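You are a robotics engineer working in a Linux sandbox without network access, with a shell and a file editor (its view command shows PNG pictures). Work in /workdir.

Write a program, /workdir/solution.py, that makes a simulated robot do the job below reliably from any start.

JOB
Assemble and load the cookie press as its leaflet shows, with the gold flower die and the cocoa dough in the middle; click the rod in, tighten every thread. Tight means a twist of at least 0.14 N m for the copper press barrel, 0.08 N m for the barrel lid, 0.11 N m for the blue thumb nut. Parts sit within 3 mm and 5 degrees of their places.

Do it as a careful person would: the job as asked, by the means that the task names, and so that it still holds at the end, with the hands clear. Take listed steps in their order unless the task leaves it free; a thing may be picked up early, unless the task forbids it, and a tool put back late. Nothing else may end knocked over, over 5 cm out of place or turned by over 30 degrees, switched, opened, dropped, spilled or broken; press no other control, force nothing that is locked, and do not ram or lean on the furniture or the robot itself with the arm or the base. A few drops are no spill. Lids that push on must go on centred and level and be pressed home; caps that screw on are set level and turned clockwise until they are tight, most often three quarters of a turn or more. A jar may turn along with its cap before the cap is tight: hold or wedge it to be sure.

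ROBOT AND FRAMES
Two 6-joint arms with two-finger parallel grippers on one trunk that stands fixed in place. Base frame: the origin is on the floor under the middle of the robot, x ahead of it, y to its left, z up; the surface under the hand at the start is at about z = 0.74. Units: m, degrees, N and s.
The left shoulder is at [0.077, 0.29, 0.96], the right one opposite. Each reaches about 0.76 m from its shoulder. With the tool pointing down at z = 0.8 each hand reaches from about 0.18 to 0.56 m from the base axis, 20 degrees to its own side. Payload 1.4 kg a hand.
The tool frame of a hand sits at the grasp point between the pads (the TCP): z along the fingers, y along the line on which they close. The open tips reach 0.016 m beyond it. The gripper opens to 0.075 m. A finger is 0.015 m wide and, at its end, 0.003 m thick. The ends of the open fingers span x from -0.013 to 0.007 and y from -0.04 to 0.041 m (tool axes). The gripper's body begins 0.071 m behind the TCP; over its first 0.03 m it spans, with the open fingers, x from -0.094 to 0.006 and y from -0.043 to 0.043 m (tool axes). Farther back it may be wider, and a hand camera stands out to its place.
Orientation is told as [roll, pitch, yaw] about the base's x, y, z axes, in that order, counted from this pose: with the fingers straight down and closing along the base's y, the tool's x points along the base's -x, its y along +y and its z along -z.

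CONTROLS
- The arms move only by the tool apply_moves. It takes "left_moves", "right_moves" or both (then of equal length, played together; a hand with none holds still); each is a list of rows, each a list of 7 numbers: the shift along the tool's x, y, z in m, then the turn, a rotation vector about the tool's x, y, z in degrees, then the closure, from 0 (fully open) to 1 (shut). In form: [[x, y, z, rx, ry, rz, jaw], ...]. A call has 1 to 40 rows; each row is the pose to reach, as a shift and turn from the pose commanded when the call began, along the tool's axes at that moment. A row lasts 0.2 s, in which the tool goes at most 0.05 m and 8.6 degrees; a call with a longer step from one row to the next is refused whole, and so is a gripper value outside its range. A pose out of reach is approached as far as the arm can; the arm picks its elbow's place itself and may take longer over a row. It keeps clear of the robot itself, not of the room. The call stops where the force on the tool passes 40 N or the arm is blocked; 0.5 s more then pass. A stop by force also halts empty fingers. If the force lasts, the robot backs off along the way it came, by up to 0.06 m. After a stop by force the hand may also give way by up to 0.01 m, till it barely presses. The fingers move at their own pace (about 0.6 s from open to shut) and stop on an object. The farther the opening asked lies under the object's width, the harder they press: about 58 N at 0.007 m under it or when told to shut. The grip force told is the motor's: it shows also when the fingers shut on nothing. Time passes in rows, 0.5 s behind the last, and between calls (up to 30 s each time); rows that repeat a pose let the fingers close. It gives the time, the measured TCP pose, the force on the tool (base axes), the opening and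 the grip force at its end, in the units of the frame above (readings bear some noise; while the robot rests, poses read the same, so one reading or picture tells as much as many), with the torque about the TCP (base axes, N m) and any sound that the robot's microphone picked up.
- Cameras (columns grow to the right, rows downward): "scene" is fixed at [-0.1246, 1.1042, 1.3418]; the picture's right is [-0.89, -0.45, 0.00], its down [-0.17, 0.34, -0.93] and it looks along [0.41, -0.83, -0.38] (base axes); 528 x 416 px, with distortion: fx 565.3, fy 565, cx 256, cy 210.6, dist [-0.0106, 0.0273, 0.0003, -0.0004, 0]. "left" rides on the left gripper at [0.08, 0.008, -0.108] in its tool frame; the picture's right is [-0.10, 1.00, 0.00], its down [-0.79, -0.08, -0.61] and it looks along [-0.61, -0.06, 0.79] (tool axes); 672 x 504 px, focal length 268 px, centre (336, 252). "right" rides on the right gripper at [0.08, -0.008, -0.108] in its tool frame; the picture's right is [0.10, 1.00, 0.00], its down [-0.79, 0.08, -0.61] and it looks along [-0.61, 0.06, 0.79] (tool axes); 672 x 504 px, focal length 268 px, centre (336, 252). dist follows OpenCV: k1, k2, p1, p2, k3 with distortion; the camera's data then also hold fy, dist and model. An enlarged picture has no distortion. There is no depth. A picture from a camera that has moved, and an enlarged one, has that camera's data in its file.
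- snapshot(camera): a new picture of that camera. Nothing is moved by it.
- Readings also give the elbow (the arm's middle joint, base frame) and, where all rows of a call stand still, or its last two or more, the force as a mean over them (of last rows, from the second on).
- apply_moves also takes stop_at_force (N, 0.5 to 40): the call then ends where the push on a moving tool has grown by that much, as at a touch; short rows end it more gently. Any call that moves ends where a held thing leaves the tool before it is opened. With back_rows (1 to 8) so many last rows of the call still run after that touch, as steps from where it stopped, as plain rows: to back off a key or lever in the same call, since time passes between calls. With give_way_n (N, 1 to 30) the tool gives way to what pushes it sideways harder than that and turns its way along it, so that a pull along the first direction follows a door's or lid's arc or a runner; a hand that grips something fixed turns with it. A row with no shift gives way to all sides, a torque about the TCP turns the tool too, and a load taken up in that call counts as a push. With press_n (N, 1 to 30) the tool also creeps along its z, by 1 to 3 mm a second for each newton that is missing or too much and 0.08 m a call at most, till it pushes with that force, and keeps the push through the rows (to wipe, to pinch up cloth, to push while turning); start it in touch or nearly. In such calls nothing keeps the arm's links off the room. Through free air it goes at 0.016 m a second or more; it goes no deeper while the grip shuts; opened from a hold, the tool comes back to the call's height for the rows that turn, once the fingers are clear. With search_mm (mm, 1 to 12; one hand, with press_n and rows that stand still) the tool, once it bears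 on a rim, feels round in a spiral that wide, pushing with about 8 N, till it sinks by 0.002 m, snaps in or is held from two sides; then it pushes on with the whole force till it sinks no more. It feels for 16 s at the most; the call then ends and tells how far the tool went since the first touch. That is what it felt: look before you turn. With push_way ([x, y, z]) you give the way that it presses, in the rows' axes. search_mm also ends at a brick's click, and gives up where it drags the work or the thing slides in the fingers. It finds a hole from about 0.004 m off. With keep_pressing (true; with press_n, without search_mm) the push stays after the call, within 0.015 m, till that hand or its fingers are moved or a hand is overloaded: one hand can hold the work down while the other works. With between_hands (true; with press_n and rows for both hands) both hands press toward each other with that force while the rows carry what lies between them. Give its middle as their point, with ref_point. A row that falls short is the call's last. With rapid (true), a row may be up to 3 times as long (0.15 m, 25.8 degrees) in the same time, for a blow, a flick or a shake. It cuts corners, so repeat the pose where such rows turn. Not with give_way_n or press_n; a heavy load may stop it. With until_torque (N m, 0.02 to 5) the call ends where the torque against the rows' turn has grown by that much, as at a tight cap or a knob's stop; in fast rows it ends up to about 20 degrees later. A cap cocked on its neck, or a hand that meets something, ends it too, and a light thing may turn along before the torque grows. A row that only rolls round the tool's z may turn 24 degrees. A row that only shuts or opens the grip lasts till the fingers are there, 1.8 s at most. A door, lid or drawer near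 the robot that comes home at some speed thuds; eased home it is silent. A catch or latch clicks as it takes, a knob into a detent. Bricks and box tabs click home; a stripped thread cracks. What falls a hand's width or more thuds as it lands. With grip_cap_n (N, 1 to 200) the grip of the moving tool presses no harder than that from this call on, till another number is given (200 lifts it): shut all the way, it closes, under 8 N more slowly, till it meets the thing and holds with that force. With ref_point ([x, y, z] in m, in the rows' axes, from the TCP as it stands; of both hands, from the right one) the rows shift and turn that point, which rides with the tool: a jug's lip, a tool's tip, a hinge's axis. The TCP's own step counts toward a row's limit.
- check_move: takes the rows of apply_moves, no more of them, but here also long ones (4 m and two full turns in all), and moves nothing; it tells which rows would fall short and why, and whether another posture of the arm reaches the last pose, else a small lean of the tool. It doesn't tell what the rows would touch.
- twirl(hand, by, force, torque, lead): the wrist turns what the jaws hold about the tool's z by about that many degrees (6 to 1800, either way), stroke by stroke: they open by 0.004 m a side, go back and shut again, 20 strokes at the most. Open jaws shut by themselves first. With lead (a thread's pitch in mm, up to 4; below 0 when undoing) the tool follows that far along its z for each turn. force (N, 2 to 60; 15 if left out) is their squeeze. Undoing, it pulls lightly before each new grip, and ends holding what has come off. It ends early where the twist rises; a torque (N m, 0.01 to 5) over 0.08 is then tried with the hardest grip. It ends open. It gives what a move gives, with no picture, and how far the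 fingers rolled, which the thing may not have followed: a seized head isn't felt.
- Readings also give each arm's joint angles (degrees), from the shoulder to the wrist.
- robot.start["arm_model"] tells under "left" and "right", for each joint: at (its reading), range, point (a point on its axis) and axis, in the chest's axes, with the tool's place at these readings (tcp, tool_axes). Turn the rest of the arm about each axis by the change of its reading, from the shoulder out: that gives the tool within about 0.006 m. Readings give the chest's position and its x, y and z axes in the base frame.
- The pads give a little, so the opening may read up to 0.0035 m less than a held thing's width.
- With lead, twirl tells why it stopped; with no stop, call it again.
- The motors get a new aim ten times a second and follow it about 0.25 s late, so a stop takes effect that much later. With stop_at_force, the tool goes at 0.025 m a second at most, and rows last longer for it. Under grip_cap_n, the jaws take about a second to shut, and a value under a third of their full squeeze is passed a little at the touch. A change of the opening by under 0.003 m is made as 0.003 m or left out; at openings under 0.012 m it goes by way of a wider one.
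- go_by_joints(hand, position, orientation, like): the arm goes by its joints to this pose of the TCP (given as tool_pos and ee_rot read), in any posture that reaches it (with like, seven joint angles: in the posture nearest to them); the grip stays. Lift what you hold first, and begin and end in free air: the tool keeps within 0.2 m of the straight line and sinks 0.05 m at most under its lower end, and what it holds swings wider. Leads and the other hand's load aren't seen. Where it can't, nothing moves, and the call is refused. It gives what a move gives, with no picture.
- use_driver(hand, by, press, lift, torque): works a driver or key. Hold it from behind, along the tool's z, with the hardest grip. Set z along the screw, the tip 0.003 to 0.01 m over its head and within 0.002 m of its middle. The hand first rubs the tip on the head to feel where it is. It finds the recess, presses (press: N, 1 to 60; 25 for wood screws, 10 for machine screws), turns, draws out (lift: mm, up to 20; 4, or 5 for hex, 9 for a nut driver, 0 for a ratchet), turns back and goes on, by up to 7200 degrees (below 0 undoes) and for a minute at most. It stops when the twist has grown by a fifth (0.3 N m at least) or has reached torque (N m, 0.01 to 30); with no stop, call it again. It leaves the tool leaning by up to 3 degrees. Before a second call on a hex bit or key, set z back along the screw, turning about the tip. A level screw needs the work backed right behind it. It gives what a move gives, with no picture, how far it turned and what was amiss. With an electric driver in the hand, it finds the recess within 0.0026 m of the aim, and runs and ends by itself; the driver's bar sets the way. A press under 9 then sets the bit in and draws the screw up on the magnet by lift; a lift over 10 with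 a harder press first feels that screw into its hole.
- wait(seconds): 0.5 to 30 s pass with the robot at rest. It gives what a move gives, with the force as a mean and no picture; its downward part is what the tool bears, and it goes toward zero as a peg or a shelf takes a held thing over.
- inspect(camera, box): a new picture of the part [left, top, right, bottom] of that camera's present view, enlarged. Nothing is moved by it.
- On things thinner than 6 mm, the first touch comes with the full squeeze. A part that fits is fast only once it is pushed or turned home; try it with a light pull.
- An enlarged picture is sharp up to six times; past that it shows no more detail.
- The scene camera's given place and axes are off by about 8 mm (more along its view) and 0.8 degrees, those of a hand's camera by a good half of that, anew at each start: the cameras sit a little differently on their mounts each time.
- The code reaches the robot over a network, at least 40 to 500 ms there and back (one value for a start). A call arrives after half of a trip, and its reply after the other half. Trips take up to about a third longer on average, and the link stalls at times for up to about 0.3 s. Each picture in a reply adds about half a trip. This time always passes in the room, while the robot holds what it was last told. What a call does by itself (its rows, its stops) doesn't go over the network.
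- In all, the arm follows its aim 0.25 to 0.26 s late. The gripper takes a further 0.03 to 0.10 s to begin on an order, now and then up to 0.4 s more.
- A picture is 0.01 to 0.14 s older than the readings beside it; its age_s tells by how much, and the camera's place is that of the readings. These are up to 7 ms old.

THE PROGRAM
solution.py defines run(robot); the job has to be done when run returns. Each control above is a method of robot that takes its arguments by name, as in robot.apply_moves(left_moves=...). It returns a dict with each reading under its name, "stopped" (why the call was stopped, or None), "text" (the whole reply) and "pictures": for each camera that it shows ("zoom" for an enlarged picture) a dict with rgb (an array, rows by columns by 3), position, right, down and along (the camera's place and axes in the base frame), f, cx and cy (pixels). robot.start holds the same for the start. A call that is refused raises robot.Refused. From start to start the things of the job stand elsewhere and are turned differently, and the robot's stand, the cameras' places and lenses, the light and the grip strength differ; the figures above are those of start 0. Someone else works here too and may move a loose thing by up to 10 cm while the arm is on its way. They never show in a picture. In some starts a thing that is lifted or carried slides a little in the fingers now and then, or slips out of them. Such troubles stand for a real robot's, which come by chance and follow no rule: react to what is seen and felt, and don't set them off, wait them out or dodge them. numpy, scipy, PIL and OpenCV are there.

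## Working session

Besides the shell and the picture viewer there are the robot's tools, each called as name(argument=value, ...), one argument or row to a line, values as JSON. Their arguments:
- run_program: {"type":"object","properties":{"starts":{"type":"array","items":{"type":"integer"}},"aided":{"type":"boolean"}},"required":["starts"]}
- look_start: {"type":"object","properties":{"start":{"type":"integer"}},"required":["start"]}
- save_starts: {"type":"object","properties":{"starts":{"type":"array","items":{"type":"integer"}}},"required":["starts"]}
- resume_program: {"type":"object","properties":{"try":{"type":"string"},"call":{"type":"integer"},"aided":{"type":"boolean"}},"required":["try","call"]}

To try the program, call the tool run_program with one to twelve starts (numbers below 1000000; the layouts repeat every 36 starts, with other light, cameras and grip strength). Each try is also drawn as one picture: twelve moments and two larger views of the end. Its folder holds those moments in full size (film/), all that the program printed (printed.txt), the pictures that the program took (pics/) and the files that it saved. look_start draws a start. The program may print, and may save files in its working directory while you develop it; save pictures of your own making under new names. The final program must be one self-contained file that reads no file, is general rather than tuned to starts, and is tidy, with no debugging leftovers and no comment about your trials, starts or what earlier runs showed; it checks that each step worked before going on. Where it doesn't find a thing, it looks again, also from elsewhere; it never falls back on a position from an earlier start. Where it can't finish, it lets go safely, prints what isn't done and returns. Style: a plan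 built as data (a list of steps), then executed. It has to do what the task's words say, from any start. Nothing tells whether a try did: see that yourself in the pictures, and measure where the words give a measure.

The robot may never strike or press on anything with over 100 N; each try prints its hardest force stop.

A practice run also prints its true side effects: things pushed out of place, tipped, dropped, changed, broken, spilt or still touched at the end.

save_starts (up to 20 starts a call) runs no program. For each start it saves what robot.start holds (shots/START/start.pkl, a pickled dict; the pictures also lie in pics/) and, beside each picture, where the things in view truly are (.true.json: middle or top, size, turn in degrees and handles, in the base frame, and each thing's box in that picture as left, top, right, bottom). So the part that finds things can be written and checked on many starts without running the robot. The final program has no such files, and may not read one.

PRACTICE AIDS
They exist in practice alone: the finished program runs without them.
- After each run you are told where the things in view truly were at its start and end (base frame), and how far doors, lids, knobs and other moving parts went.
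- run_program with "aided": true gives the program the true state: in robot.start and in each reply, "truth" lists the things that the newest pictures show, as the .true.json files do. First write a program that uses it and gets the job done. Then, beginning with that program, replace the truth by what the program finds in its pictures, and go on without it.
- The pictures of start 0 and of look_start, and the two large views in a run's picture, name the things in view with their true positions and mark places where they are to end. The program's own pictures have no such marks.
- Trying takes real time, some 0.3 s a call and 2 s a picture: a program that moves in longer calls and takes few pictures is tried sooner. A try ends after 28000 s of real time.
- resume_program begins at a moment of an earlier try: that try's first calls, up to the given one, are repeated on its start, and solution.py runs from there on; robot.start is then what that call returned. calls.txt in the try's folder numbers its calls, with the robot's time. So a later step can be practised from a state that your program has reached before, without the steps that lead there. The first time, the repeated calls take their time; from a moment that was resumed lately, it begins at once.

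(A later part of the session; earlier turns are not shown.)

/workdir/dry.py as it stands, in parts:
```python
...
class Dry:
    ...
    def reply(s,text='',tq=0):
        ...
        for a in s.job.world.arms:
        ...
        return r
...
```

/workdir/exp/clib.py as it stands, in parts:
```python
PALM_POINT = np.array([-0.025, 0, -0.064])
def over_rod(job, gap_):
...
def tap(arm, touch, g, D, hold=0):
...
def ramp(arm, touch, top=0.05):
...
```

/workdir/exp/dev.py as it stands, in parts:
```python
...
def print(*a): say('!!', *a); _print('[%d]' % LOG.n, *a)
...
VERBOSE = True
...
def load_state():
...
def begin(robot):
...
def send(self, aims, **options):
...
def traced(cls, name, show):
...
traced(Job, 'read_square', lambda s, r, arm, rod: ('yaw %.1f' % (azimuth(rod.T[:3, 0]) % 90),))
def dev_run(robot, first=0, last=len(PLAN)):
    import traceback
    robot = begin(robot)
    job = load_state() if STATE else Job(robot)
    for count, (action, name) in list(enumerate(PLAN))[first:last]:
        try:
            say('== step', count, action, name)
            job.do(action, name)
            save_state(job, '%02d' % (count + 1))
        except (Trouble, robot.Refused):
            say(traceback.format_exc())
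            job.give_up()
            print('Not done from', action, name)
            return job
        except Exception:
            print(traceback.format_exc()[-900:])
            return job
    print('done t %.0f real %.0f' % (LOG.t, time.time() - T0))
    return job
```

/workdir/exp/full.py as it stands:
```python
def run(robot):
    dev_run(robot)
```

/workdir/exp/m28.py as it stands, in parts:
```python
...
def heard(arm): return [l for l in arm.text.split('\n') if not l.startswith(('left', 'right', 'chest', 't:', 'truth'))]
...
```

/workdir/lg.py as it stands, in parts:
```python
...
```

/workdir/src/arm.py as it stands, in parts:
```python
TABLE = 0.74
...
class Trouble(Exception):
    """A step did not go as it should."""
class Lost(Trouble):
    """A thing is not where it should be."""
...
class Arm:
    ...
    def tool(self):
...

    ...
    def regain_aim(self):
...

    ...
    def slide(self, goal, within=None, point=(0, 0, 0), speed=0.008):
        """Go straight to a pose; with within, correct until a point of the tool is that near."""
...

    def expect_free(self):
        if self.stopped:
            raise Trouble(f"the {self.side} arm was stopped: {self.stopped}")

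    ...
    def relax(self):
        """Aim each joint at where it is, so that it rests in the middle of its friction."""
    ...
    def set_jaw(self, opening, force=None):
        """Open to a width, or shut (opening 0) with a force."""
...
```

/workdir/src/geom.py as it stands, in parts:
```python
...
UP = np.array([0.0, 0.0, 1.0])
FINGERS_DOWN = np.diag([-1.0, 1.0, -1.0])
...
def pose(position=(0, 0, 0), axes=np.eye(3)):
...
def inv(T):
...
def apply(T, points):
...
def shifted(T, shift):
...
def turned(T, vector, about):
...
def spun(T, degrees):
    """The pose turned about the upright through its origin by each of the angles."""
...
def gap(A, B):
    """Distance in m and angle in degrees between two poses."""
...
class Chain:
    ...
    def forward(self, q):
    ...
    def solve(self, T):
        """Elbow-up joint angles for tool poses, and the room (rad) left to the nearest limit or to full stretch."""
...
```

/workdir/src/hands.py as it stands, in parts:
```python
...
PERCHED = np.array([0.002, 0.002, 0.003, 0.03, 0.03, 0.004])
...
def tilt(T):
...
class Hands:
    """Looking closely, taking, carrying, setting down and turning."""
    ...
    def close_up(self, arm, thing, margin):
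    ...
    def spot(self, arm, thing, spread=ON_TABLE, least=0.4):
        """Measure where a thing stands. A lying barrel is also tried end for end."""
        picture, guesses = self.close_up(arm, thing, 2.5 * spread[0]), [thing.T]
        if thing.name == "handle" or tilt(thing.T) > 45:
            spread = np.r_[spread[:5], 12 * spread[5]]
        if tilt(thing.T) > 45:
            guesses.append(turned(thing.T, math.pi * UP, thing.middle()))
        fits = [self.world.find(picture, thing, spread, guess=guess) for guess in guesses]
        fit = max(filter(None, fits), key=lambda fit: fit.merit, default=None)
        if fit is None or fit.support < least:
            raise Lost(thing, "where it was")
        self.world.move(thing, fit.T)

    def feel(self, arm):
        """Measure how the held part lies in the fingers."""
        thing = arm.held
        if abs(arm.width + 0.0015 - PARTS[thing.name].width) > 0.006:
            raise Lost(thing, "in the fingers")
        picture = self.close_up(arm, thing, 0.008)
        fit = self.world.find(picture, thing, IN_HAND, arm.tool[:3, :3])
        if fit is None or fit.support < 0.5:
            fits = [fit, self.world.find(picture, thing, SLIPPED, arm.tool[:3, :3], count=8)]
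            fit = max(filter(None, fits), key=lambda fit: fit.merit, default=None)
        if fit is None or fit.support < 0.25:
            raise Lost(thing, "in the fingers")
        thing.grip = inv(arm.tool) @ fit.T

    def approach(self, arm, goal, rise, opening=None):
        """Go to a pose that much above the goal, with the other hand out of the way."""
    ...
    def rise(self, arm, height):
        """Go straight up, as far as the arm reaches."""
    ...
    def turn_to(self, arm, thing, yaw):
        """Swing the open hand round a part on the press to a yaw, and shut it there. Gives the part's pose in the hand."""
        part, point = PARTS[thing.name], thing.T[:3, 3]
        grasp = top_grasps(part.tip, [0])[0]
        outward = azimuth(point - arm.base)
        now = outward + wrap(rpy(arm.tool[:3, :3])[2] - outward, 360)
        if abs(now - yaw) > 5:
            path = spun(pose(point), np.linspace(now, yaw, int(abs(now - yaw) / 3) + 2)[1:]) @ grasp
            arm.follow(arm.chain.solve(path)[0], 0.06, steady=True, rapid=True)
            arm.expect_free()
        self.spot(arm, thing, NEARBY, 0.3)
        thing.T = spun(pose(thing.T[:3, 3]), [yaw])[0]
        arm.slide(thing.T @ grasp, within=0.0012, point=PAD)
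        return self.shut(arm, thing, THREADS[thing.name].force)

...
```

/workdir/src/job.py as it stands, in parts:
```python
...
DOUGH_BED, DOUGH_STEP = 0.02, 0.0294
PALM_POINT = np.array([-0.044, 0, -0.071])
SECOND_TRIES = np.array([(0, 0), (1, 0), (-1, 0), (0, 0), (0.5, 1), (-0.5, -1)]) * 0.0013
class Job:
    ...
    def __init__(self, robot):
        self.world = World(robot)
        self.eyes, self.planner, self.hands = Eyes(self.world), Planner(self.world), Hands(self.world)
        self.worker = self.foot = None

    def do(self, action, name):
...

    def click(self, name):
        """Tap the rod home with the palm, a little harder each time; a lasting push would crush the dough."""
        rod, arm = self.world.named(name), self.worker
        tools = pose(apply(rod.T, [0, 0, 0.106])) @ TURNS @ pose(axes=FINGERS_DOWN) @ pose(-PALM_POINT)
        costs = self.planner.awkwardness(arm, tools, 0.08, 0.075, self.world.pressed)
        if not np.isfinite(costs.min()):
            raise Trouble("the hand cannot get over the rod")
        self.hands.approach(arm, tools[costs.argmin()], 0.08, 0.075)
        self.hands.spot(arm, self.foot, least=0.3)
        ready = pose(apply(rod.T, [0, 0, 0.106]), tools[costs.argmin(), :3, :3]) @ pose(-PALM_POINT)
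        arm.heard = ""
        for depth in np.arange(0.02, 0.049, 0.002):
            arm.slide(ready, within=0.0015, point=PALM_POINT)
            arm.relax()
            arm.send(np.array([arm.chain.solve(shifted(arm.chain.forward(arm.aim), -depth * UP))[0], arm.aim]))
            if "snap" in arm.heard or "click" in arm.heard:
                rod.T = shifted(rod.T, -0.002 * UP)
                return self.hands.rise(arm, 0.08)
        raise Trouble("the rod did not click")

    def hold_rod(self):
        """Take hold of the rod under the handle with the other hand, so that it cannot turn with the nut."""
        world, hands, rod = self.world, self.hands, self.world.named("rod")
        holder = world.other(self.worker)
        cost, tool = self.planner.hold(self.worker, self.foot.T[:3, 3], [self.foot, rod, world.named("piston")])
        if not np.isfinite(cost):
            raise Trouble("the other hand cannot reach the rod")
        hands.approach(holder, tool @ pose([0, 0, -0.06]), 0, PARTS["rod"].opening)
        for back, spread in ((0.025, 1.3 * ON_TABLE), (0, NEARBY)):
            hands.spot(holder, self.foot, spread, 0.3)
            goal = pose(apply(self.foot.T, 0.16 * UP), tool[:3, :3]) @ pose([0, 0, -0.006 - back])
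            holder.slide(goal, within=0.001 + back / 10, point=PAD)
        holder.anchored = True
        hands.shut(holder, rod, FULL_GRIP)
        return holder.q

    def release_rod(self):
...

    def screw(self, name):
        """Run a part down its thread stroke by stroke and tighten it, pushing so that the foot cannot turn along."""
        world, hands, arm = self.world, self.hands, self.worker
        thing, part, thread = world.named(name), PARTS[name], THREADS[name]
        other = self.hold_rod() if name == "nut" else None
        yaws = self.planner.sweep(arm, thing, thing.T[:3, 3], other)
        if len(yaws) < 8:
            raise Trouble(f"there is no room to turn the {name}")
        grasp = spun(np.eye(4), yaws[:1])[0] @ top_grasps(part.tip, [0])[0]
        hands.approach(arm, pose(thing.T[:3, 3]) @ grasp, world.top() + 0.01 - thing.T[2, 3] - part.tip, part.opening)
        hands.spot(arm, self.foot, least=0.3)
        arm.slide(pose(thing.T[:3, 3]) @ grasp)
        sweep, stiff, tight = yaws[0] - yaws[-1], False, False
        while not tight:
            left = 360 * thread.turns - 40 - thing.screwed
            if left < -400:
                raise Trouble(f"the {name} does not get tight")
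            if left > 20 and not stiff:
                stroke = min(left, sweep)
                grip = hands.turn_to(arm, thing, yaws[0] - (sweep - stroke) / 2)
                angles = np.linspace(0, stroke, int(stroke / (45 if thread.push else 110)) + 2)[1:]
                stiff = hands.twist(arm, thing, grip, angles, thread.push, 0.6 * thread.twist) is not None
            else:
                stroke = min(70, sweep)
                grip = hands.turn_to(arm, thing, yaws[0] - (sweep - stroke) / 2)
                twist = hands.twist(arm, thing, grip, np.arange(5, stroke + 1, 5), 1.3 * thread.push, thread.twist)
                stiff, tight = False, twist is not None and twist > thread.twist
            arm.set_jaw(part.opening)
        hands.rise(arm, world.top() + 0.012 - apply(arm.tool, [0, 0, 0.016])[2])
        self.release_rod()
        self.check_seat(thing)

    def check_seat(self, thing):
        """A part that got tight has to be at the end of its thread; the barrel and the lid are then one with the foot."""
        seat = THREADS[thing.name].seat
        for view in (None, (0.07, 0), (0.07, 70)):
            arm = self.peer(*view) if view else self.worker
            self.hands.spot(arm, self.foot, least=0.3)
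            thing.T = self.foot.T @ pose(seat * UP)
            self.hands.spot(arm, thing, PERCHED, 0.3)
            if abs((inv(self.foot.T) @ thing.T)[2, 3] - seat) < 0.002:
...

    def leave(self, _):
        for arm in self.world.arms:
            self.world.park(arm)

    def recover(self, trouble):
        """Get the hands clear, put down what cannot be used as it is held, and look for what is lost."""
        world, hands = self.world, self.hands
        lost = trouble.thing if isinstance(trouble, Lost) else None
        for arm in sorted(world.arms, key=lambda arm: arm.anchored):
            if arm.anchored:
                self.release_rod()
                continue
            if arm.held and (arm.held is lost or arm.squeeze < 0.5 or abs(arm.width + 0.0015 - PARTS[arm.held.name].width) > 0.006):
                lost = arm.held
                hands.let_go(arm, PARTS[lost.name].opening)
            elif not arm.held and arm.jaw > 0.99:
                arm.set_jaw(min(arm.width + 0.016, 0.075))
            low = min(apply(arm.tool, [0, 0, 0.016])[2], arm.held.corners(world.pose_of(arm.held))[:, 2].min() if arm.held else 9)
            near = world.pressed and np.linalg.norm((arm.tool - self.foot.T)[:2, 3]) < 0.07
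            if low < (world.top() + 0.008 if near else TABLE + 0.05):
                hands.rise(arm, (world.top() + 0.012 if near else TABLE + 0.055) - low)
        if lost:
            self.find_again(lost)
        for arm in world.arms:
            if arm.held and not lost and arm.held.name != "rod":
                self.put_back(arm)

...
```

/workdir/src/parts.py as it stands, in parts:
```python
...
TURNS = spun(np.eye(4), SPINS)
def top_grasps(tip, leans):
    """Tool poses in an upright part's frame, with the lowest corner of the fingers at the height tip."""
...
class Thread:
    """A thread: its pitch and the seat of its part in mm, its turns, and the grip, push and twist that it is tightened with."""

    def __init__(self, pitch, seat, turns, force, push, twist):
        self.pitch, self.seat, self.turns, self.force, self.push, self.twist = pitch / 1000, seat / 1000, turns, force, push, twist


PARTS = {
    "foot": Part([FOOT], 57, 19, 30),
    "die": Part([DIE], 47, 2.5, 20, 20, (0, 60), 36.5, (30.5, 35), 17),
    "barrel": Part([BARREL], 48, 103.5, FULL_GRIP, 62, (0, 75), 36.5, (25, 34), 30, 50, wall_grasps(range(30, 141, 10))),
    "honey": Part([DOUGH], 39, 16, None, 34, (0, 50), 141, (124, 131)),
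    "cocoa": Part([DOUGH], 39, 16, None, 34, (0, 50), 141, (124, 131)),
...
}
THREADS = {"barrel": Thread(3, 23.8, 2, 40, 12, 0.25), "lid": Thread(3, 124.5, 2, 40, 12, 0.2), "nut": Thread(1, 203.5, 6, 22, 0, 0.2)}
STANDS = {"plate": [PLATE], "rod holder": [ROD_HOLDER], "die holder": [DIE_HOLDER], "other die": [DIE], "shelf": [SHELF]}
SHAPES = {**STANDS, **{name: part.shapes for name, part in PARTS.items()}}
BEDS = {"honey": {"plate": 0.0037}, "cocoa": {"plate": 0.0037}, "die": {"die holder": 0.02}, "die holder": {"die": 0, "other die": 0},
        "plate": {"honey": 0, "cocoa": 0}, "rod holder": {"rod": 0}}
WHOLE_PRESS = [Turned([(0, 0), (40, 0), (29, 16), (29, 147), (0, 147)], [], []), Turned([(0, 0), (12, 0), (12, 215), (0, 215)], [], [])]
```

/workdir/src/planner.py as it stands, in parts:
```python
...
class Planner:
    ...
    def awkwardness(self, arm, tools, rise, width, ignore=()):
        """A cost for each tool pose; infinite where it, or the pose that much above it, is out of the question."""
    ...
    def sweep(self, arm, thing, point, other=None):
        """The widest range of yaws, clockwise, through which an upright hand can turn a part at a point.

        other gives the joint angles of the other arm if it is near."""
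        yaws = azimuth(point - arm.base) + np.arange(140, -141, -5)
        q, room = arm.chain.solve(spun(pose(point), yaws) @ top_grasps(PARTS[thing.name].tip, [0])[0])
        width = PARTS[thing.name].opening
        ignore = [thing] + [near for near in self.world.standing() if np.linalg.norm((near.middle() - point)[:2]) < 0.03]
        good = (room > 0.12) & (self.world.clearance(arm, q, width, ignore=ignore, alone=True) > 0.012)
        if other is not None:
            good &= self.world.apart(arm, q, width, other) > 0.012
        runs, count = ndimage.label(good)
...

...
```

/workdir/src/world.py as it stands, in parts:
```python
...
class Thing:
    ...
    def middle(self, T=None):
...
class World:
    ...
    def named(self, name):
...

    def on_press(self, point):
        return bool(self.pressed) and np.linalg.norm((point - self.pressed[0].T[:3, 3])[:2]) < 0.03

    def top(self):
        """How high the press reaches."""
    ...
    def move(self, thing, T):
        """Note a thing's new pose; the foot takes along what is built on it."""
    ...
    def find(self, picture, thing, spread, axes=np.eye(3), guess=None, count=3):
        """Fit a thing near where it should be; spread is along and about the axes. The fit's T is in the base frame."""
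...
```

```bash
cd /workdir && cat mk.py exp/c5.py && cat > exp/c6.py <<'EOF'
exec(open('/dev/null').read()) if False else None
EOF
python3 - <<'EOF'
s=open('/workdir/exp/clib.py').read()
s+='''
import re
def run(robot):
    robot = begin(robot); job = load_state()
    global VERBOSE; VERBOSE = False
    arm, touch = over_rod(job, 0)
    tap(arm, touch, 0.018, 0.055)
    for D in (0.045, 0.055, 0.063):
        stops = []
        for k in range(24):
            if arm.adrift or k % 8 == 0:
                job.hands.rise(arm, 0.05); arm.regain_aim()
                arm, touch = over_rod(job, 0)
            arm.heard = ''
            arm.slide(shifted(touch, D / 3 * UP), within=0.0015, point=PALM_POINT); arm.relax()
            low = arm.chain.solve(shifted(arm.chain.forward(arm.aim), -D * UP))[0]
            arm.send(np.array([low, arm.aim]), rapid=True)
            if arm.stopped or arm.heard:
                stops.append((k, re.findall(r'[\\d.]+ N', arm.stopped or ''), arm.heard))
                if any(float(x[:-2]) > 88 for x in stops[-1][1]): print(D, stops); return
        print(D, stops, 'tilt %.1f' % tilt(job.world.named('rod').T), job.foot.T[:2, 3] * 1000)
    job.hands.rise(arm, 0.05)
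'''
open('/workdir/exp/c6.py','w').write(s)
EOF
python3 mk.py exp/c6.py runs/060_start2/state_10.pkl 2>&1 | tail -1; ls runs | tail -5
```

```text
import sys,base64,zlib
# mk.py exp/file.py [state.pkl]
src=''.join(open(f'/workdir/src/{m}.py').read() for m in open('/workdir/src/ORDER').read().split())
if len(sys.argv)>1:
    src+=open('/workdir/exp/dev.py').read()
    src+='STATE = %r\n'%(base64.b64encode(zlib.compress(open(sys.argv[2],'rb').read())) if len(sys.argv)>2 else None)
    src+=open(sys.argv[1]).read()
compile(src,'solution.py','exec')
open('/workdir/solution.py','w').write(src)
PALM_POINT = np.array([-0.025, 0, -0.064])
def over_rod(job, gap_):
    rod, arm = job.world.named('rod'), job.worker
    tools = pose(apply(rod.T, [0, 0, 0.106])) @ TURNS @ pose(axes=FINGERS_DOWN) @ pose(-PALM_POINT)
    costs = job.planner.awkwardness(arm, tools, 0.08, 0.05, job.world.pressed)
    job.hands.approach(arm, tools[costs.argmin()], 0.08, 0.05)
    job.hands.spot(arm, job.foot, least=0.3)
    job.hands.spot(arm, rod, PERCHED, least=0.3)
    return arm, pose(apply(rod.T, [0, 0, 0.094]), tools[costs.argmin(), :3, :3]) @ pose(-PALM_POINT)

def tap(arm, touch, g, D, hold=0):
    arm.heard = ''
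    arm.slide(shifted(touch, g * UP), within=0.0015, point=PALM_POINT); arm.relax()
    g0 = (arm.tool - touch)[2, 3]
    low = arm.chain.solve(shifted(arm.chain.forward(arm.aim), -D * UP))[0]
    arm.send(np.array([low] * (1 + hold) + [arm.aim]), rapid=True)
    print('D %.0f gap %.1f' % (D * 1000, g0 * 1000), 'after %.1f' % ((arm.tool - touch)[2, 3] * 1000), arm.heard, (arm.stopped or '')[:70])
    return arm.heard
def ramp(arm, touch, top=0.05):
    arm.heard = ''
    arm.slide(shifted(touch, 0.006 * UP), within=0.0015, point=PALM_POINT); arm.relax()
    A = arm.chain.forward(arm.aim); out = []
    for d in np.arange(0.004, top, 0.002):
        arm.send(np.array([arm.chain.solve(shifted(A, -d * UP))[0]] * 4))
        out.append('%.0f:%.1f/%.1f' % (d * 1000, (arm.tool - touch)[2, 3] * 1000, arm.force[2]))
        if arm.heard: break
    print(' '.join(out), arm.heard)
def shove(arm, touch, g, F):
    arm.heard = ''
    arm.slide(shifted(touch, (g + 0.004) * UP), within=0.0015, point=PALM_POINT)
    arm.slide(shifted(touch, g * UP), within=0.001, point=PALM_POINT); arm.relax()
    g0 = apply(arm.tool, PALM_POINT) - apply(touch, PALM_POINT)
    arm.send(np.array([arm.aim + arm.bearing(arm.q, PALM_POINT, F), arm.aim]), rapid=True)
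    print('F %.0f gap' % F, g0 * 1000, 'after', (apply(arm.tool, PALM_POINT) - apply(touch, PALM_POINT)) * 1000, arm.heard, (arm.stopped or '')[40:90])
    return arm.heard
def run(robot):
    robot = begin(robot); job = load_state(); job.world.left.rest()
    arm, touch = over_rod(job, 0)
    shove(arm, touch, 0.001, 28)
    job.hands.rise(arm, 0.08)
    job.hands.spot(arm, job.world.named('rod'), PERCHED * 2, least=0.1)
061_start2
062_start2
063_start2
064_start2
065_start2
```

resume_program(
  try="060_start2",
  call=464,
)

```text
start 2: the program crashed; ended at 896 s after 234 calls; force stops 7, the hardest at 55 N; side effects: cp dough1 broken; cp barrel is still touched; picture: runs/066_start2/film.png
truly, at the start (base frame, m): cookie press foot middle [0.445, 0.074, 0.756], turned -89.0 degrees; flower die middle [0.484, 0.31, 0.763], turned -93.0 degrees; honey dough round middle [0.467, -0.103, 0.759], turned -87.0 degrees; cocoa dough round middle [0.403, -0.071, 0.759], turned -87.0 degrees; honey dough round middle [0.407, -0.142, 0.759], turned -87.0 degrees; press piston middle [0.693, 0.267, 0.753], turned 150.0 degrees; press handle middle [0.695, -0.088, 0.746], turned 159.0 degrees; copper press barrel middle [0.492, 0.422, 0.765], turned 141.0 degrees; piston rod middle [0.618, 0.035, 0.795], turned -93.0 degrees; barrel lid middle [0.579, 0.228, 0.751], turned -5.0 degrees; blue thumb nut middle [0.347, 0.026, 0.748], turned -75.0 degrees; dough plate middle [0.426, -0.106, 0.746], turned -87.0 degrees; star die middle [0.404, 0.314, 0.763], turned -93.0 degrees; die holder middle [0.484, 0.31, 0.75], turned -93.0 degrees; sugar bee middle [0.595, 0.51, 0.764], turned 0.0 degrees; ribbon die middle [0.564, 0.306, 0.763],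 turned -93.0 degrees
truly, at the end (base frame, m): cookie press foot middle [0.347, 0.24, 0.84], turned -103.0 degrees; press piston middle [0.356, 0.236, 0.918], turned 129.0 degrees; press handle middle [0.695, -0.088, 0.746], turned 159.0 degrees; copper press barrel middle [0.353, 0.237, 0.904], turned -102.0 degrees; piston rod middle [0.361, 0.233, 0.963], turned -91.0 degrees; barrel lid middle [0.579, 0.228, 0.751], turned -5.0 degrees; blue thumb nut middle [0.347, 0.026, 0.748], turned -75.0 degrees; star die middle [0.404, 0.314, 0.763], turned -93.0 degrees; die holder middle [0.484, 0.31, 0.75], turned -93.0 degrees; ribbon die middle [0.564, 0.306, 0.763], turned -93.0 degrees; rod holder middle [0.616, 0.036, 0.756], turned -93.0 degrees; dough plate middle [0.426, -0.106, 0.746], turned -87.0 degrees; sugar bee middle [0.595, 0.51, 0.764], turned 0.0 degrees; sugar flower middle [0.595, 0.555, 0.762], turned 0.0 degrees
[472] D 55 gap 19.6 after -5.2 heard: snap, crash stopped in row 2 (left hand): the force on the tool passed its limit a
[570] 0.045 [] tilt 2.5 [366.59 229.08]
[686] 0.055 [(5, ['48 N'], ''), (11, ['53 N'], ''), (12, ['42 N'], ''), (16, ['40 N'], ''), (23, ['53 N'], '')] tilt 1.5 [367.04 228.71]
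Traceback (most recent call last):
  File "solution.py", line 2208, in run
    arm, touch = over_rod(job, 0)
                 ~~~~~~~~^^^^^^^^
  File "solution.py", line 2167, in over_rod
    job.hands.spot(arm, job.foot, least=0.3)
    ~~~~~~~~~~~~~~^^^^^^^^^^^^^^^^^^^^^^^^^^
  File "solution.py", line 1516, in spot
    raise Lost(thing, "where it was")
<run_path>.Lost: the foot is not where it was
```

```bash
cd /workdir && ls runs/066_start2 | grep -v fit_ | head -20; grep -n "STOPPED\|HEARD" runs/066_start2/trace.txt | head -20; python3 lg.py 066_start2 468 476 | cut -c1-220; grep -rl "broken" runs/*/*.txt | head
```

```text
calls.txt
film
film.png
log.pkl
pics
printed.txt
solution.py
trace.txt
1:[472]   HEARD heard: snap, crash
2:[472]   STOPPED stopped in row 2 (left hand): the force on the tool passed its limit at 55 N (the readings are from after the stop); the commanded pose is now the measured one
5:[596]   STOPPED stopped in row 2 (left hand): the force on the tool passed its limit at 48 N (the readings are from after the stop); the commanded pose is now the measured one
6:[625]   STOPPED stopped in row 2 (left hand): the force on the tool passed its limit at 53 N (the readings are from after the stop); the commanded pose is now the measured one
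7:[635]   STOPPED stopped in row 2 (left hand): the force on the tool passed its limit at 42 N (the readings are from after the stop); the commanded pose is now the measured one
8:[657]   STOPPED stopped in row 2 (left hand): the force on the tool passed its limit at 40 N (the readings are from after the stop); the commanded pose is now the measured one
9:[686]   STOPPED stopped in row 2 (left hand): the force on the tool passed its limit at 53 N (the readings are from after the stop); the commanded pose is now the measured one
11:[694]   STOPPED stopped in row 2 (left hand): the force on the tool passed its limit at 46 N (the readings are from after the stop); the commanded pose is now the measured oneTraceback (most recent call last):
  File "/workdir/lg.py", line 3, in <module>
    F=Fake(run); st=sorted(glob.glob(run+'/state_*.pkl'))[0]; job=loadstate(st); W=job.world
  File "/workdir/dv.py", line 18, in __init__
    s.L=loadlog(run); s.start=dict(s.L[0][3]); s.start['pictures']={h:picdata(f'{run}/pics/000_{h}.png') for h in ('left','right')}
                                                                      ~~~~~~~^^^^^^^^^^^^^^^^^^^^^^^^^^^
  File "/workdir/dv.py", line 7, in picdata
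    d=json.load(open(f[:-4]+'.json')); d['rgb']=np.array(Image.open(f).convert('RGB')); return d
                ~~~~^^^^^^^^^^^^^^^^
FileNotFoundError: [Errno 2] No such file or directory: 'runs/066_start2/pics/000_left.json'
```

View /workdir/runs/066_start2/film.png

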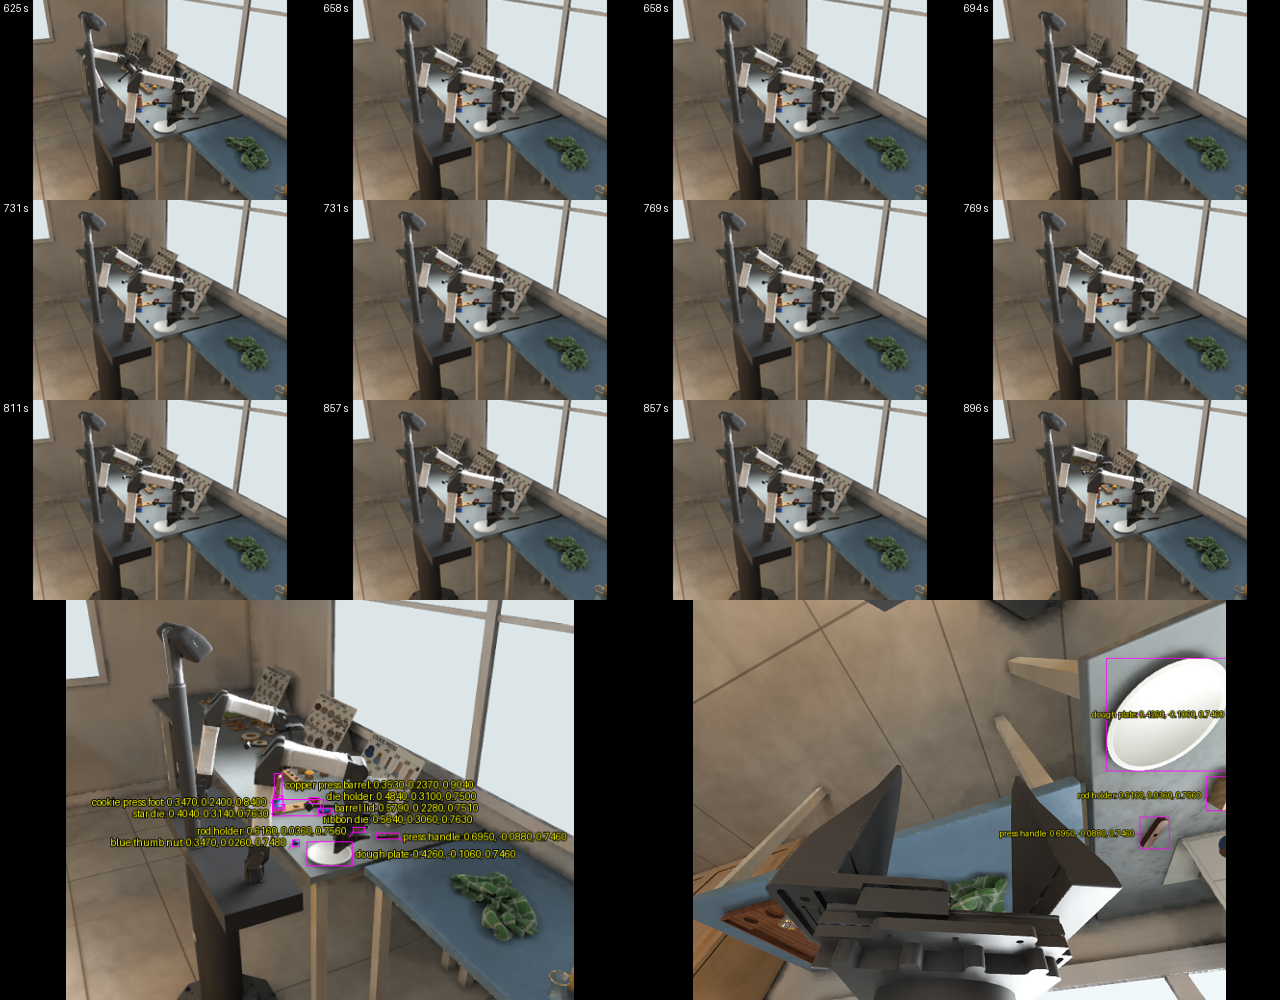

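```bash
cd /workdir
for r in 061 062 064; do echo == $r; cut -c1-170 runs/${r}_start2/printed.txt | head -24; done; cat lg.py; cat tr.sh
```

```text
== 061
[472] gap 83.7 aim 82.8 after [ 4.08 -2.76 81.13]  None
[477] gap 83.6 aim 82.7 after [-1.57  0.83 73.99]  None
[481] gap 81.0 aim 80.0 after [-1.71 -2.94 76.59]  None
[486] gap 77.6 aim 76.2 after [-2.72  0.23 68.22]  None
[490] gap 73.8 aim 74.6 after [ 0.5   1.61 70.17]  None
[494] gap 73.9 aim 74.8 after [ 1.52  1.99 62.7 ]  None
[498] gap 71.3 aim 72.9 after [-0.49  0.61 71.68]  None
[502] gap 72.5 aim 72.6 after [-2.23  0.14 73.17]  None
[506] gap 69.7 aim 69.9 after [-2.51  0.23 61.38]  None
[510] gap 65.1 aim 65.4 after [ 3.88 -2.65 62.93]  None
[513] gap 64.4 aim 64.5 after [-2.06 -1.32 61.66]  None
[516] gap 61.3 aim 61.5 after [-0.29 -0.95 54.39]  None
[519] gap 59.8 aim 60.2 after [ 1.88  0.34 56.45] heard: snap None
[522] gap 59.9 aim 60.1 after [ 1.58  1.6  58.82]  None
[527] gap 56.1 aim 55.7 after [-1.34  1.66 49.75]  None
[531] gap 53.1 aim 53.6 after [ 0.94 -3.11 48.18]  None
[535] gap 52.4 aim 51.9 after [-1.71 -1.12 43.17]  None
[540] gap 49.2 aim 49.5 after [ 6.5   1.58 42.08]  None
[544] gap 49.2 aim 48.8 after [ 2.67  0.84 41.49]  None
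[548] gap 45.7 aim 45.6 after [-0.28  3.66 44.32]  None
[552] gap 44.2 aim 43.9 after [ 7.32 -2.56  4.61]  stopped in row 2 (left hand): the force on the tool passed its limit at 77 N (the readings are from after the stop); th
[557] gap 40.8 aim 42.6 after [ 1.77 -0.66 28.73]  None
== 062
[471] D 90 gap 55.9 after 52.8  
[476] D 90 gap 54.6 after 45.9 heard: snap 
[502] 4:5.3/1.5 6:4.8/3.5 8:4.6/4.0 10:4.0/5.7 12:3.2/7.3 14:2.8/8.5 16:2.7/9.7 18:2.1/10.1 20:2.0/10.8 22:1.5/11.8 24:1.3/12.9 26:1.0/13.1 28:0.2/13.1 30:-0.4/14.5 32:-1
== 064
[471] D 45 gap 15.5 after 10.4 heard: snap 
[474] D 70 gap 23.9 after 16.3  
[479] D 70 gap 22.3 after 14.6  
[483] D 70 gap 24.4 after 16.0  
[486] D 85 gap 29.8 after 16.0  
[489] D 85 gap 28.6 after -2.1  stopped in row 2 (left hand): the force on the tool passed its limit a
[492] D 85 gap 29.6 after 19.8  
[503] 4:4.6/0.6 6:3.0/1.1 8:2.2/1.1 10:0.5/1.1 12:-1.8/1.8 14:-2.0/3.9 16:-2.4/5.3 18:-2.8/7.6 
from dv import *
run='runs/'+sys.argv[1]; a,b=int(sys.argv[2]),int(sys.argv[3])
F=Fake(run); st=sorted(glob.glob(run+'/state_*.pkl'))[0]; job=loadstate(st); W=job.world
T0=None
for n,name,tag,d in F.L:
    if name=='note' and tag=='send' and a<=n<=b:
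        arm=getattr(W,d['side']); T=arm.chain.forward(d['q1']+arm.offsets); A=arm.chain.forward(d['aims'][-1]+arm.offsets)
        if T0 is None: T0=T
        r=[x for x in F.L if x[0]==n and x[1]!='note'][0][3]
        print(n,len(d['aims']),'t%.1f'%r['t'],'p',((T-T0)[:3,3]*1000).round(1),'rpy',rpy(T[:3,:3]).round(1),'aim',((A-T)[:3,3]*1000).round(0),'%.1f'%wrap(rpy(A[:3,:3])[2]-rpy(T[:3,:3])[2],360),'F',d['force'],'T',d['torque'],'w%.1f'%(r[d['side']+'_width']*1000),' '.join(l for l in r['text'].splitlines() if 'heard' in l))
#!/bin/bash
# tr.sh run [from] [to] [f]
awk -v a=${2:-0} -v b=${3:-99999} -v f=${4:-0} '{n=substr($1,2,length($1)-2)+0} n>=a && n<=b && (f || $2!="find") && $3!="state"' runs/$1/trace.txt | sed 's/  */ /g; s/\[ /[/g; s/ \]/]/g' | cut -c1-170
```

```bash
cd /workdir && python3 - <<'EOF'
import re
def sub(f, a, b, n=1):
    s=open('src/'+f).read(); assert s.count(a)>=1, (f,a); open('src/'+f,'w').write(s.replace(a,b) if n==0 else s.replace(a,b,n))
# palm
sub('job.py','PALM_POINT = np.array([-0.044, 0, -0.071])','PALM_POINT = np.array([-0.026, 0, -0.064])\nROD_LENGTH, TAP_STROKE = 0.094, 0.09')
s=open('src/job.py').read()
a=s.index('    def click(self, name):'); b=s.index('    def hold_rod(self):')
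s=s[:a]+'''    def click(self, name):
        """Tap the rod home with the palm, from a little nearer each time; a lasting push would crush the dough."""
        world, hands, arm = self.world, self.hands, self.worker
        rod = world.named(name)
        if not world.heard("snap"):
            tools = pose(apply(rod.T, ROD_LENGTH * UP)) @ TURNS @ pose(axes=FINGERS_DOWN) @ pose(-PALM_POINT)
            costs = self.planner.awkwardness(arm, tools, TAP_STROKE, 0.05, world.pressed)
            if not np.isfinite(costs.min()):
                raise Trouble("the hand cannot get over the rod")
            hands.approach(arm, tools[costs.argmin()], TAP_STROKE, 0.05)
            hands.spot(arm, self.foot, least=0.3)
            hands.spot(arm, rod, PERCHED, 0.3)
            touch = pose([*apply(rod.T, ROD_LENGTH * UP)[:2], self.foot.T[2, 3] + PARTS[name].rest + ROD_LENGTH], tools[costs.argmin(), :3, :3])
            for height in np.arange(0.068, 0.042, -0.0015):
                arm.slide(shifted(touch, height * UP) @ pose(-PALM_POINT), within=0.0015, point=PALM_POINT)
                arm.flick(TAP_STROKE)
                if arm.stopped or world.heard("snap") or world.heard("crash"):
                    break
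            hands.rise(arm, (touch[2, 3] + TAP_STROKE) - apply(arm.tool, PALM_POINT)[2])
        if not world.heard("snap"):
            raise Trouble("the rod did not click")
        rod.T = shifted(rod.T, -0.002 * UP)

'''+s[b:]
a=s.index('    def screw(self, name):'); b=s.index('    def leave(self, _):')
s=s[:a]+'''    def screw(self, name):
        """Run a part down its thread stroke by stroke and tighten it, pushing so that the foot cannot turn along."""
        world, hands, arm = self.world, self.hands, self.worker
        thing, part, thread = world.named(name), PARTS[name], THREADS[name]
        other = self.hold_rod() if name == "nut" else None
        yaws = self.planner.sweep(arm, thing, thing.T[:3, 3], other)
        if len(yaws) < 8:
            raise Trouble(f"there is no room to turn the {name}")
        grasp = spun(np.eye(4), [np.median(yaws)])[0] @ thread.grasp
        above = shifted(pose(thing.T[:3, 3]) @ grasp, (world.top() + 0.012 - thing.T[2, 3] - part.tip) * UP)
        hands.approach(arm, above, 0, part.opening)
        self.levels.setdefault(name, self.level(arm, thing))
        arm.slide(pose(thing.T[:3, 3]) @ grasp)
        sweep, stiff, tight = yaws[0] - yaws[-1], False, False
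        while not tight:
            left = 360 * thread.turns - 40 - thing.screwed
            if left < -400:
                raise Trouble(f"the {name} does not get tight")
            if left > 20 and not stiff:
                stroke = min(left, sweep)
                grip = hands.turn_to(arm, thing, yaws[0] - (sweep - stroke) / 2)
                angles = np.linspace(0, stroke, int(stroke / (45 if thread.push else 110)) + 2)[1:]
                stiff = hands.twist(arm, thing, grip, angles, thread.push, 0.6 * thread.twist) is not None
            else:
                stroke = min(70, sweep)
                grip = hands.turn_to(arm, thing, yaws[0] - (sweep - stroke) / 2)
                twist = hands.twist(arm, thing, grip, np.arange(5, stroke + 1, 5), 1.3 * thread.push, thread.twist)
                stiff, tight = False, twist is not None and twist > thread.twist
            arm.set_jaw(part.opening)
        hands.rise(arm, above[2, 3] - arm.tool[2, 3])
        arm.slide(above, speed=0.02)
        self.release_rod()
        if self.levels[name] - self.level(arm, thing) < part.rest - thread.seat - 0.0025:
            raise Trouble(f"the {name} is not screwed home")
        thing.T = self.foot.T @ pose(thread.seat * UP)
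        if name != "nut":
            self.foot.body.append((thing.body[0][0], pose(thread.seat * UP)))
            world.things.remove(thing)
            world.pressed.remove(thing)

    def level(self, arm, thing):
        """Measure how high a part sits on the press."""
        self.hands.spot(arm, self.foot, least=0.3)
        self.hands.spot(arm, thing, PERCHED, 0.3)
        return (inv(self.foot.T) @ thing.T)[2, 3]

'''+s[b:]
s=s.replace("        self.worker = self.foot = None\n","        self.worker, self.foot, self.levels = None, None, {}\n")
open('src/job.py','w').write(s)
sub('arm.py','''    def expect_free(self):''','''    def flick(self, depth):
        """Aim that far down and back at once; the hand follows a little over half of the way."""
        self.relax()
        self.send(np.array([self.chain.solve(shifted(self.chain.forward(self.aim), -depth * UP))[0], self.aim]), rapid=True)

    def expect_free(self):''')
sub('world.py','''    def on_press(self, point):''','''    def heard(self, sound):
        return any(sound in arm.heard for arm in self.arms)

    def on_press(self, point):''')
sub('parts.py','''    """A thread: its pitch and the seat of its part in mm, its turns, and the grip, push and twist that it is tightened with."""

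    def __init__(self, pitch, seat, turns, force, push, twist):
        self.pitch, self.seat, self.turns, self.force, self.push, self.twist = pitch / 1000, seat / 1000, turns, force, push, twist
''','''    """A thread: its pitch and the seat of its part in mm, its turns, and the grasp, grip, push and twist that it is tightened with."""

    def __init__(self, pitch, seat, turns, tip, lean, force, push, twist):
        self.pitch, self.seat, self.turns, self.force, self.push, self.twist = pitch / 1000, seat / 1000, turns, force, push, twist
        self.grasp = top_grasps(tip / 1000, [lean])[0]
''')
sub('parts.py','''THREADS = {"barrel": Thread(3, 23.8, 2, 40, 12, 0.25), "lid": Thread(3, 124.5, 2, 40, 12, 0.2), "nut": Thread(1, 203.5, 6, 22, 0, 0.2)}''',
'''THREADS = {
    "barrel": Thread(3, 23.8, 2, 103.5, 0, 40, 12, 0.25),
    "lid": Thread(3, 124.5, 2, 5, -10, 40, 12, 0.2),
    "nut": Thread(1, 203.5, 6, 5, 0, 22, 0, 0.2),
}''')
sub('planner.py','top_grasps(PARTS[thing.name].tip, [0])[0])','THREADS[thing.name].grasp)')
sub('planner.py','through which an upright hand can turn','through which a hand can turn')
sub('hands.py','''        part, point = PARTS[thing.name], thing.T[:3, 3]
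        grasp = top_grasps(part.tip, [0])[0]
''','''        grasp, point = THREADS[thing.name].grasp, thing.T[:3, 3]
''')
sub('hands.py','''        picture, guesses = self.close_up(arm, thing, 2.5 * spread[0]), [thing.T]
        if thing.name == "handle" or tilt(thing.T) > 45:
            spread = np.r_[spread[:5], 12 * spread[5]]
        if tilt(thing.T) > 45:
            guesses.append(turned(thing.T, math.pi * UP, thing.middle()))
        fits = [self.world.find(picture, thing, spread, guess=guess) for guess in guesses]
        fit = max(filter(None, fits), key=lambda fit: fit.merit, default=None)
        if fit is None or fit.support < least:
            raise Lost(thing, "where it was")
        self.world.move(thing, fit.T)
''','''        guesses, fits = [thing.T], []
        if thing.name == "handle" or tilt(thing.T) > 45:
            spread = np.r_[spread[:5], 12 * spread[5]]
        if tilt(thing.T) > 45:
            guesses.append(turned(thing.T, math.pi * UP, thing.middle()))
        for wider in (1, 2.5):
            picture = self.close_up(arm, thing, 2.5 * wider * spread[0])
            fits += [self.world.find(picture, thing, spread * [wider, wider, 1, 1, 1, 1], guess=guess) for guess in guesses]
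            fit = max(filter(None, fits), key=lambda fit: fit.merit, default=None)
            if fit and fit.support > 0.6:
                break
        if fit is None or fit.support < least:
            raise Lost(thing, "where it was")
        self.world.move(thing, fit.T)
''')
sub('hands.py','''        if abs(arm.width + 0.0015 - PARTS[thing.name].width) > 0.006:
            raise Lost(thing, "in the fingers")
        picture''','''        if not self.holds(arm):
            raise Lost(thing, "in the fingers")
        picture''')
sub('hands.py','''        if fit is None or fit.support < 0.25:
            raise Lost(thing, "in the fingers")''','''        if fit is None or fit.support < 0.25 or gap(fit.T, thing.T)[0] > 0.02:
            raise Lost(thing, "in the fingers")''')
sub('hands.py','''    def feel(self, arm):''','''    def holds(self, arm):
        return abs(arm.width + 0.0015 - PARTS[arm.held.name].width) < 0.006 and arm.squeeze > 0.5

    def feel(self, arm):''')
sub('job.py','''(arm.held is lost or arm.squeeze < 0.5 or abs(arm.width + 0.0015 - PARTS[arm.held.name].width) > 0.006):''','''(arm.held is lost or not hands.holds(arm)):''')
EOF
cat dry.py | head -70; grep -n "def locate" -A48 src/edges.py
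```

```text
from dv import *
from t24 import truth
import traceback
class Dry:
    class Refused(Exception): pass
    def __init__(s):
        s.start=Fake('runs/059_start1').start; s.n=0; s.t=0; s.q={}; s.cart={}; s.aim={}; s.w={'left':.075,'right':.075}; s.f={'left':0,'right':0}; s.low=(1,); s.step=None
    def bind(s,job):
        s.job=job
        for a in job.world.arms: s.q[a.side]=s.aim[a.side]=a.reading.copy()
    def reply(s,text='',tq=0):
        r={'stopped':None,'text':text}; s.n+=1; s.t+=0.7
        for a in s.job.world.arms:
            T=a.told.forward(s.q[a.side])
            for k,v in dict(tool_pos=T[:3,3],ee_rot=rpy(T[:3,:3]),width=s.w[a.side],grasp_force=s.f[a.side],ft_force=[0,0,0],torque=[0,0,tq]).items(): r[a.side+'_'+k]=v
        return r
    def wait(s,seconds): return s.reply(tq=s.tq)
    def apply_moves(s,left_moves=None,right_moves=None,**kw):
        side='left' if left_moves else 'right'; rows=np.array(left_moves or right_moves); a=getattr(s.job.world,side); T=s.cart.setdefault(side,a.told.forward(s.aim[side])); s.t+=0.2*len(rows); s.cart[side]=T@pose(rows[-1,:3],rot(np.radians(rows[-1,3:6])))
        for r in rows:
            s.aim[side],room=a.told.solve(T@pose(r[:3],rot(np.radians(r[3:6]))))
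            if room<-0.04 and s.low!=s.step: s.low=s.step; print('   out of range',s.step,'%.2f'%room,np.degrees(s.aim[side]).round(),[f.name for f in traceback.extract_stack()][1:-2])
            s.q[side]=np.clip(s.q[side],s.aim[side]-FRICTION,s.aim[side]+FRICTION)
        if 'grip_cap_n' in kw: s.q[side]=s.aim[side].copy()
        w=0.0751*(1-rows[-1,6]); want=getattr(s,'want',0)
        s.w[side],s.f[side]=(max(w,want-0.001),3) if w<want and (w==0 or want>0.035 and w>want-.004) else (w,0)
        if w==0 and a.anchored: s.w[side]=0.009
        s.tq=0.3 if s.step and s.step[0]=='screw' and s.job.world.named(s.step[1]).screwed>360*THREADS[s.step[1]].turns-65 else 0
        return s.reply('heard: snap',s.tq)
def layout(W,s):
    cal=pickle.load(open(f'cal/{s if 1<=s<=12 else 4}.pkl','rb')); W.table=cal['table']
    if 1<=s<=12: W.things=[Thing(n,T) for n,T in cal['things'] if n!='clutter']+[Thing('clutter',pose(TABLE*UP),[Block(c*1000)]) for c in cal['clutter']]
    else:
        W.things=true_things(truth(s)); names=[t.name for t in W.things]
        if 'rod holder' not in names: W.things.append(Thing('rod holder',shifted(W.named('rod').T,-0.008*UP)))
        if 'rod' not in names: W.things.append(Thing('rod',shifted(W.named('rod holder').T,0.008*UP)))
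        x=min(t.corners()[:,0].min() for t in W.things)-0.02
        W.table=spatial.ConvexHull([(x,-.27),(x,.6),(.85,.6),(.85,-.27)]).equations
Hands.close_up=lambda s,*a: None
def _spot(s,arm,thing,*a,**k): s.world.robot.t+=0.3
Hands.spot=_spot; Hands.feel=lambda s,arm: None; Job.read_square=lambda *a: None
_shut=Hands.shut
def shut(s,arm,thing,force): s.world.robot.want=PARTS[thing.name].width; return _shut(s,arm,thing,force)
Hands.shut=shut
_take=Hands.take
def take(s,thing,move):
    OUT.append('%s:%s%.0f/%.0f'%(thing.name[:3],move.arm.side[0].upper(),tilt(move.start@move.grasp@pose(axes=FINGERS_DOWN)),move.cost)); return _take(s,thing,move)
Hands.take=take
_sw=Planner.sweep
for s in map(int,sys.argv[1:] if __name__=='__main__' else []):
    r=Dry(); job=Job(r); r.bind(job); layout(job.world,s); OUT=[]; t0=time.time()
    try:
        for r.step in PLAN[1:]:
            getattr(job,r.step[0])(r.step[1])
            if len(sys.argv)==2: OUT.append('[%d %.0f]'%(r.n,r.t))
            if r.step[0]=='stand': OUT.append('%s@%.2f,%.2f'%(job.worker.side[0],*job.planner.site[:2]))
        err=''
    except Exception as e:
        err='FAIL %s %r %s'%(r.step,e,[f'{f.name}:{f.lineno}' for f in traceback.extract_tb(e.__traceback__)][1:])
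    print(s,'%.0fs'%(time.time()-t0),r.n,'%.0f'%r.t,' '.join(OUT),err,flush=True)
228:def locate(picture, body, guess, frame, spread, covers=(), count=3):
229-    """Fit a rigid body, a list of (shape, pose), to the picture's edges.
230-
231-    guess is its likely pose; spread gives how far it may be off along and about the axes of frame."""
232-    spread = np.asarray(spread, float)
233-
234-    def placed(x):
235-        T = frame @ pose(x[:3], rot(x[3:])) @ inv(frame) @ guess
236-        return T, [(shape, T @ at) for shape, at in body]
237-
238-    fits = []
239-    for shift, step in likely_shifts(picture, placed(np.zeros(6))[1], covers, frame, spread[:3], count):
240-        x = np.r_[shift, np.zeros(3)]
241-        reaches = [int(r) for r in np.rint(np.geomspace(max(2 * step, 2 + picture.zoom), 2, 7))] + [2, 2]
242-        for k, reach in enumerate(reaches):
243-            T, solids = placed(x)
244-            poses = [at for _, at in solids]
245-            if k in (0, 4):
246-                owner, points, tangents, _ = visible_edges(picture, solids, covers, 3.0)
247-            if len(owner) < 12:
248-                break
249-            pixels, normals = edge_pixels(picture, poses, owner, points, tangents)
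250-            offset, sure = nearest_edges(picture, pixels, normals, reach)
251-            weight = sure / (1 + (offset / (0.3 * reach)) ** 2)
252-            seen = np.einsum("nij,nj->ni", np.array(poses)[owner, :3, :3], points) + np.array(poses)[owner, :3, 3]
253-            pull = np.c_[normals, -np.sum(normals * seen[:, :2], 1) / seen[:, 2]] * picture.f / seen[:, 2:]
254-            J = np.hstack([pull @ frame[:3, :3], np.cross(seen - apply(frame, x[:3]), pull) @ frame[:3, :3]])
255-            noise = (0.2 * reach) ** 2 + (6e-5 * picture.f / seen[:, 2].mean()) ** 2
256-            weight = weight / noise * min(0.5, 60 / len(weight))
257-            H = J.T @ (weight[:, None] * J) + np.diag(spread ** -2)
258-            x = x + np.linalg.solve(H, J.T @ (weight * offset) - x / spread ** 2)
259-        else:
260-            near = math.hypot(0.85, 1.8e-4 * picture.f / seen[:, 2].mean())
261-            support = np.mean(sure * np.exp(-0.5 * (offset / near) ** 2))
262-            fits.append(Fit(placed(x)[0], support, 3.0 * len(owner) * seen[:, 2].mean() / picture.f, np.sum((x / spread) ** 2)))
263-    return max(fits, key=lambda fit: fit.merit, default=None)
```

```bash
cd /workdir && python3 - <<'EOF'
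s=open('src/hands.py').read()
s=s.replace("gap(fit.T, thing.T)[0] > 0.02:","np.linalg.norm(thing.middle(fit.T) - thing.middle()) > 0.016:")
open('src/hands.py','w').write(s)
s=open('dry.py').read()
s=s.replace("return s.reply('heard: snap',s.tq)","return s.reply('heard: snap' if s.step and s.step[0]=='click' and kw.get('rapid') else '',s.tq)")
s=s.replace("_shut=Hands.shut","Job.level=lambda s,arm,thing: -thing.screwed/360*THREADS[thing.name].pitch\n_shut=Hands.shut")
open('dry.py','w').write(s)
s=open('exp/dev.py').read()
s=s.replace("def dev_run(","traced(Job, 'level', lambda s, r, arm, thing: (thing.name, '%.1f' % (r * 1000), 'tilt %.1f' % tilt(thing.T)))\ntraced(Arm, 'flick', lambda s, r, depth: ('aim z %.1f' % ((apply(s.chain.forward(s.aim + s.offsets), PALM_POINT)[2] - TABLE - 0.215) * 1000),))\ndef dev_run(")
open('exp/dev.py','w').write(s)
EOF
head -c 600 dv.py; python3 dry.py 2 9 18 2>&1 | cut -c1-420; python3 mk.py exp/full.py
```

```text
import sys,json,pickle,glob,os,time
for _m in open('/workdir/src/ORDER').read().split(): exec(compile(open(f'/workdir/src/{_m}.py').read(),f'/workdir/src/{_m}.py','exec'))
_s=open('/workdir/exp/dev.py').read(); exec(_s[_s.index('NAMES ='):_s.index('def tell_truth')]); exec(_s[_s.index('def draw'):_s.index('_find =')])
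from PIL import Image
np.set_printoptions(precision=2,suppress=True,linewidth=200)
def picdata(f):
    d=json.load(open(f[:-4]+'.json')); d['rgb']=np.array(Image.open(f).convert('RGB')); return d
def loadpic(f):
    d=picdata(f); p=Picture(d); p.T=camera_pose(d); p.name=f
    ret2 8s 474 713 foo:L0/2 l@0.37,0.23 die:L0/3 bar:L9/19 bar:L48/14 hon:L27/7 coc:L10/4 hon:L27/7 pis:L40/9 pis:L0/2 rod:L40/10 lid:L20/5 FAIL ('screw', 'lid') Trouble('the left arm cannot reach there') ['screw:279', 'approach:69', 'travel:114']
9 11s 762 1090 foo:L0/2 l@0.34,0.18 die:L0/3 bar:L21/20 bar:R49/15 hon:L10/4 coc:L0/3 hon:L10/4 pis:L27/7 pis:L0/2 rod:R34/8 lid:L20/4 han:R20/9 han:L10/4 nut:L10/3 FAIL ('insert', 'nut') Trouble('the left arm has no free way') ['insert:168', 'fetch:116', 'take:48', 'take:94', 'approach:69', 'travel:130']
18 4s 434 662 bar:L2/6 foo:L20/5 l@0.43,0.32 die:L0/5 bar:L49/13 hon:R0/7 hon:L10/2 coc:L20/5 hon:R0/7 hon:L10/2 pis:L0/3 FAIL ('insert', 'rod') Trouble('neither hand can get at the rod') ['insert:168', 'fetch:117', 'put_aside:74']
```

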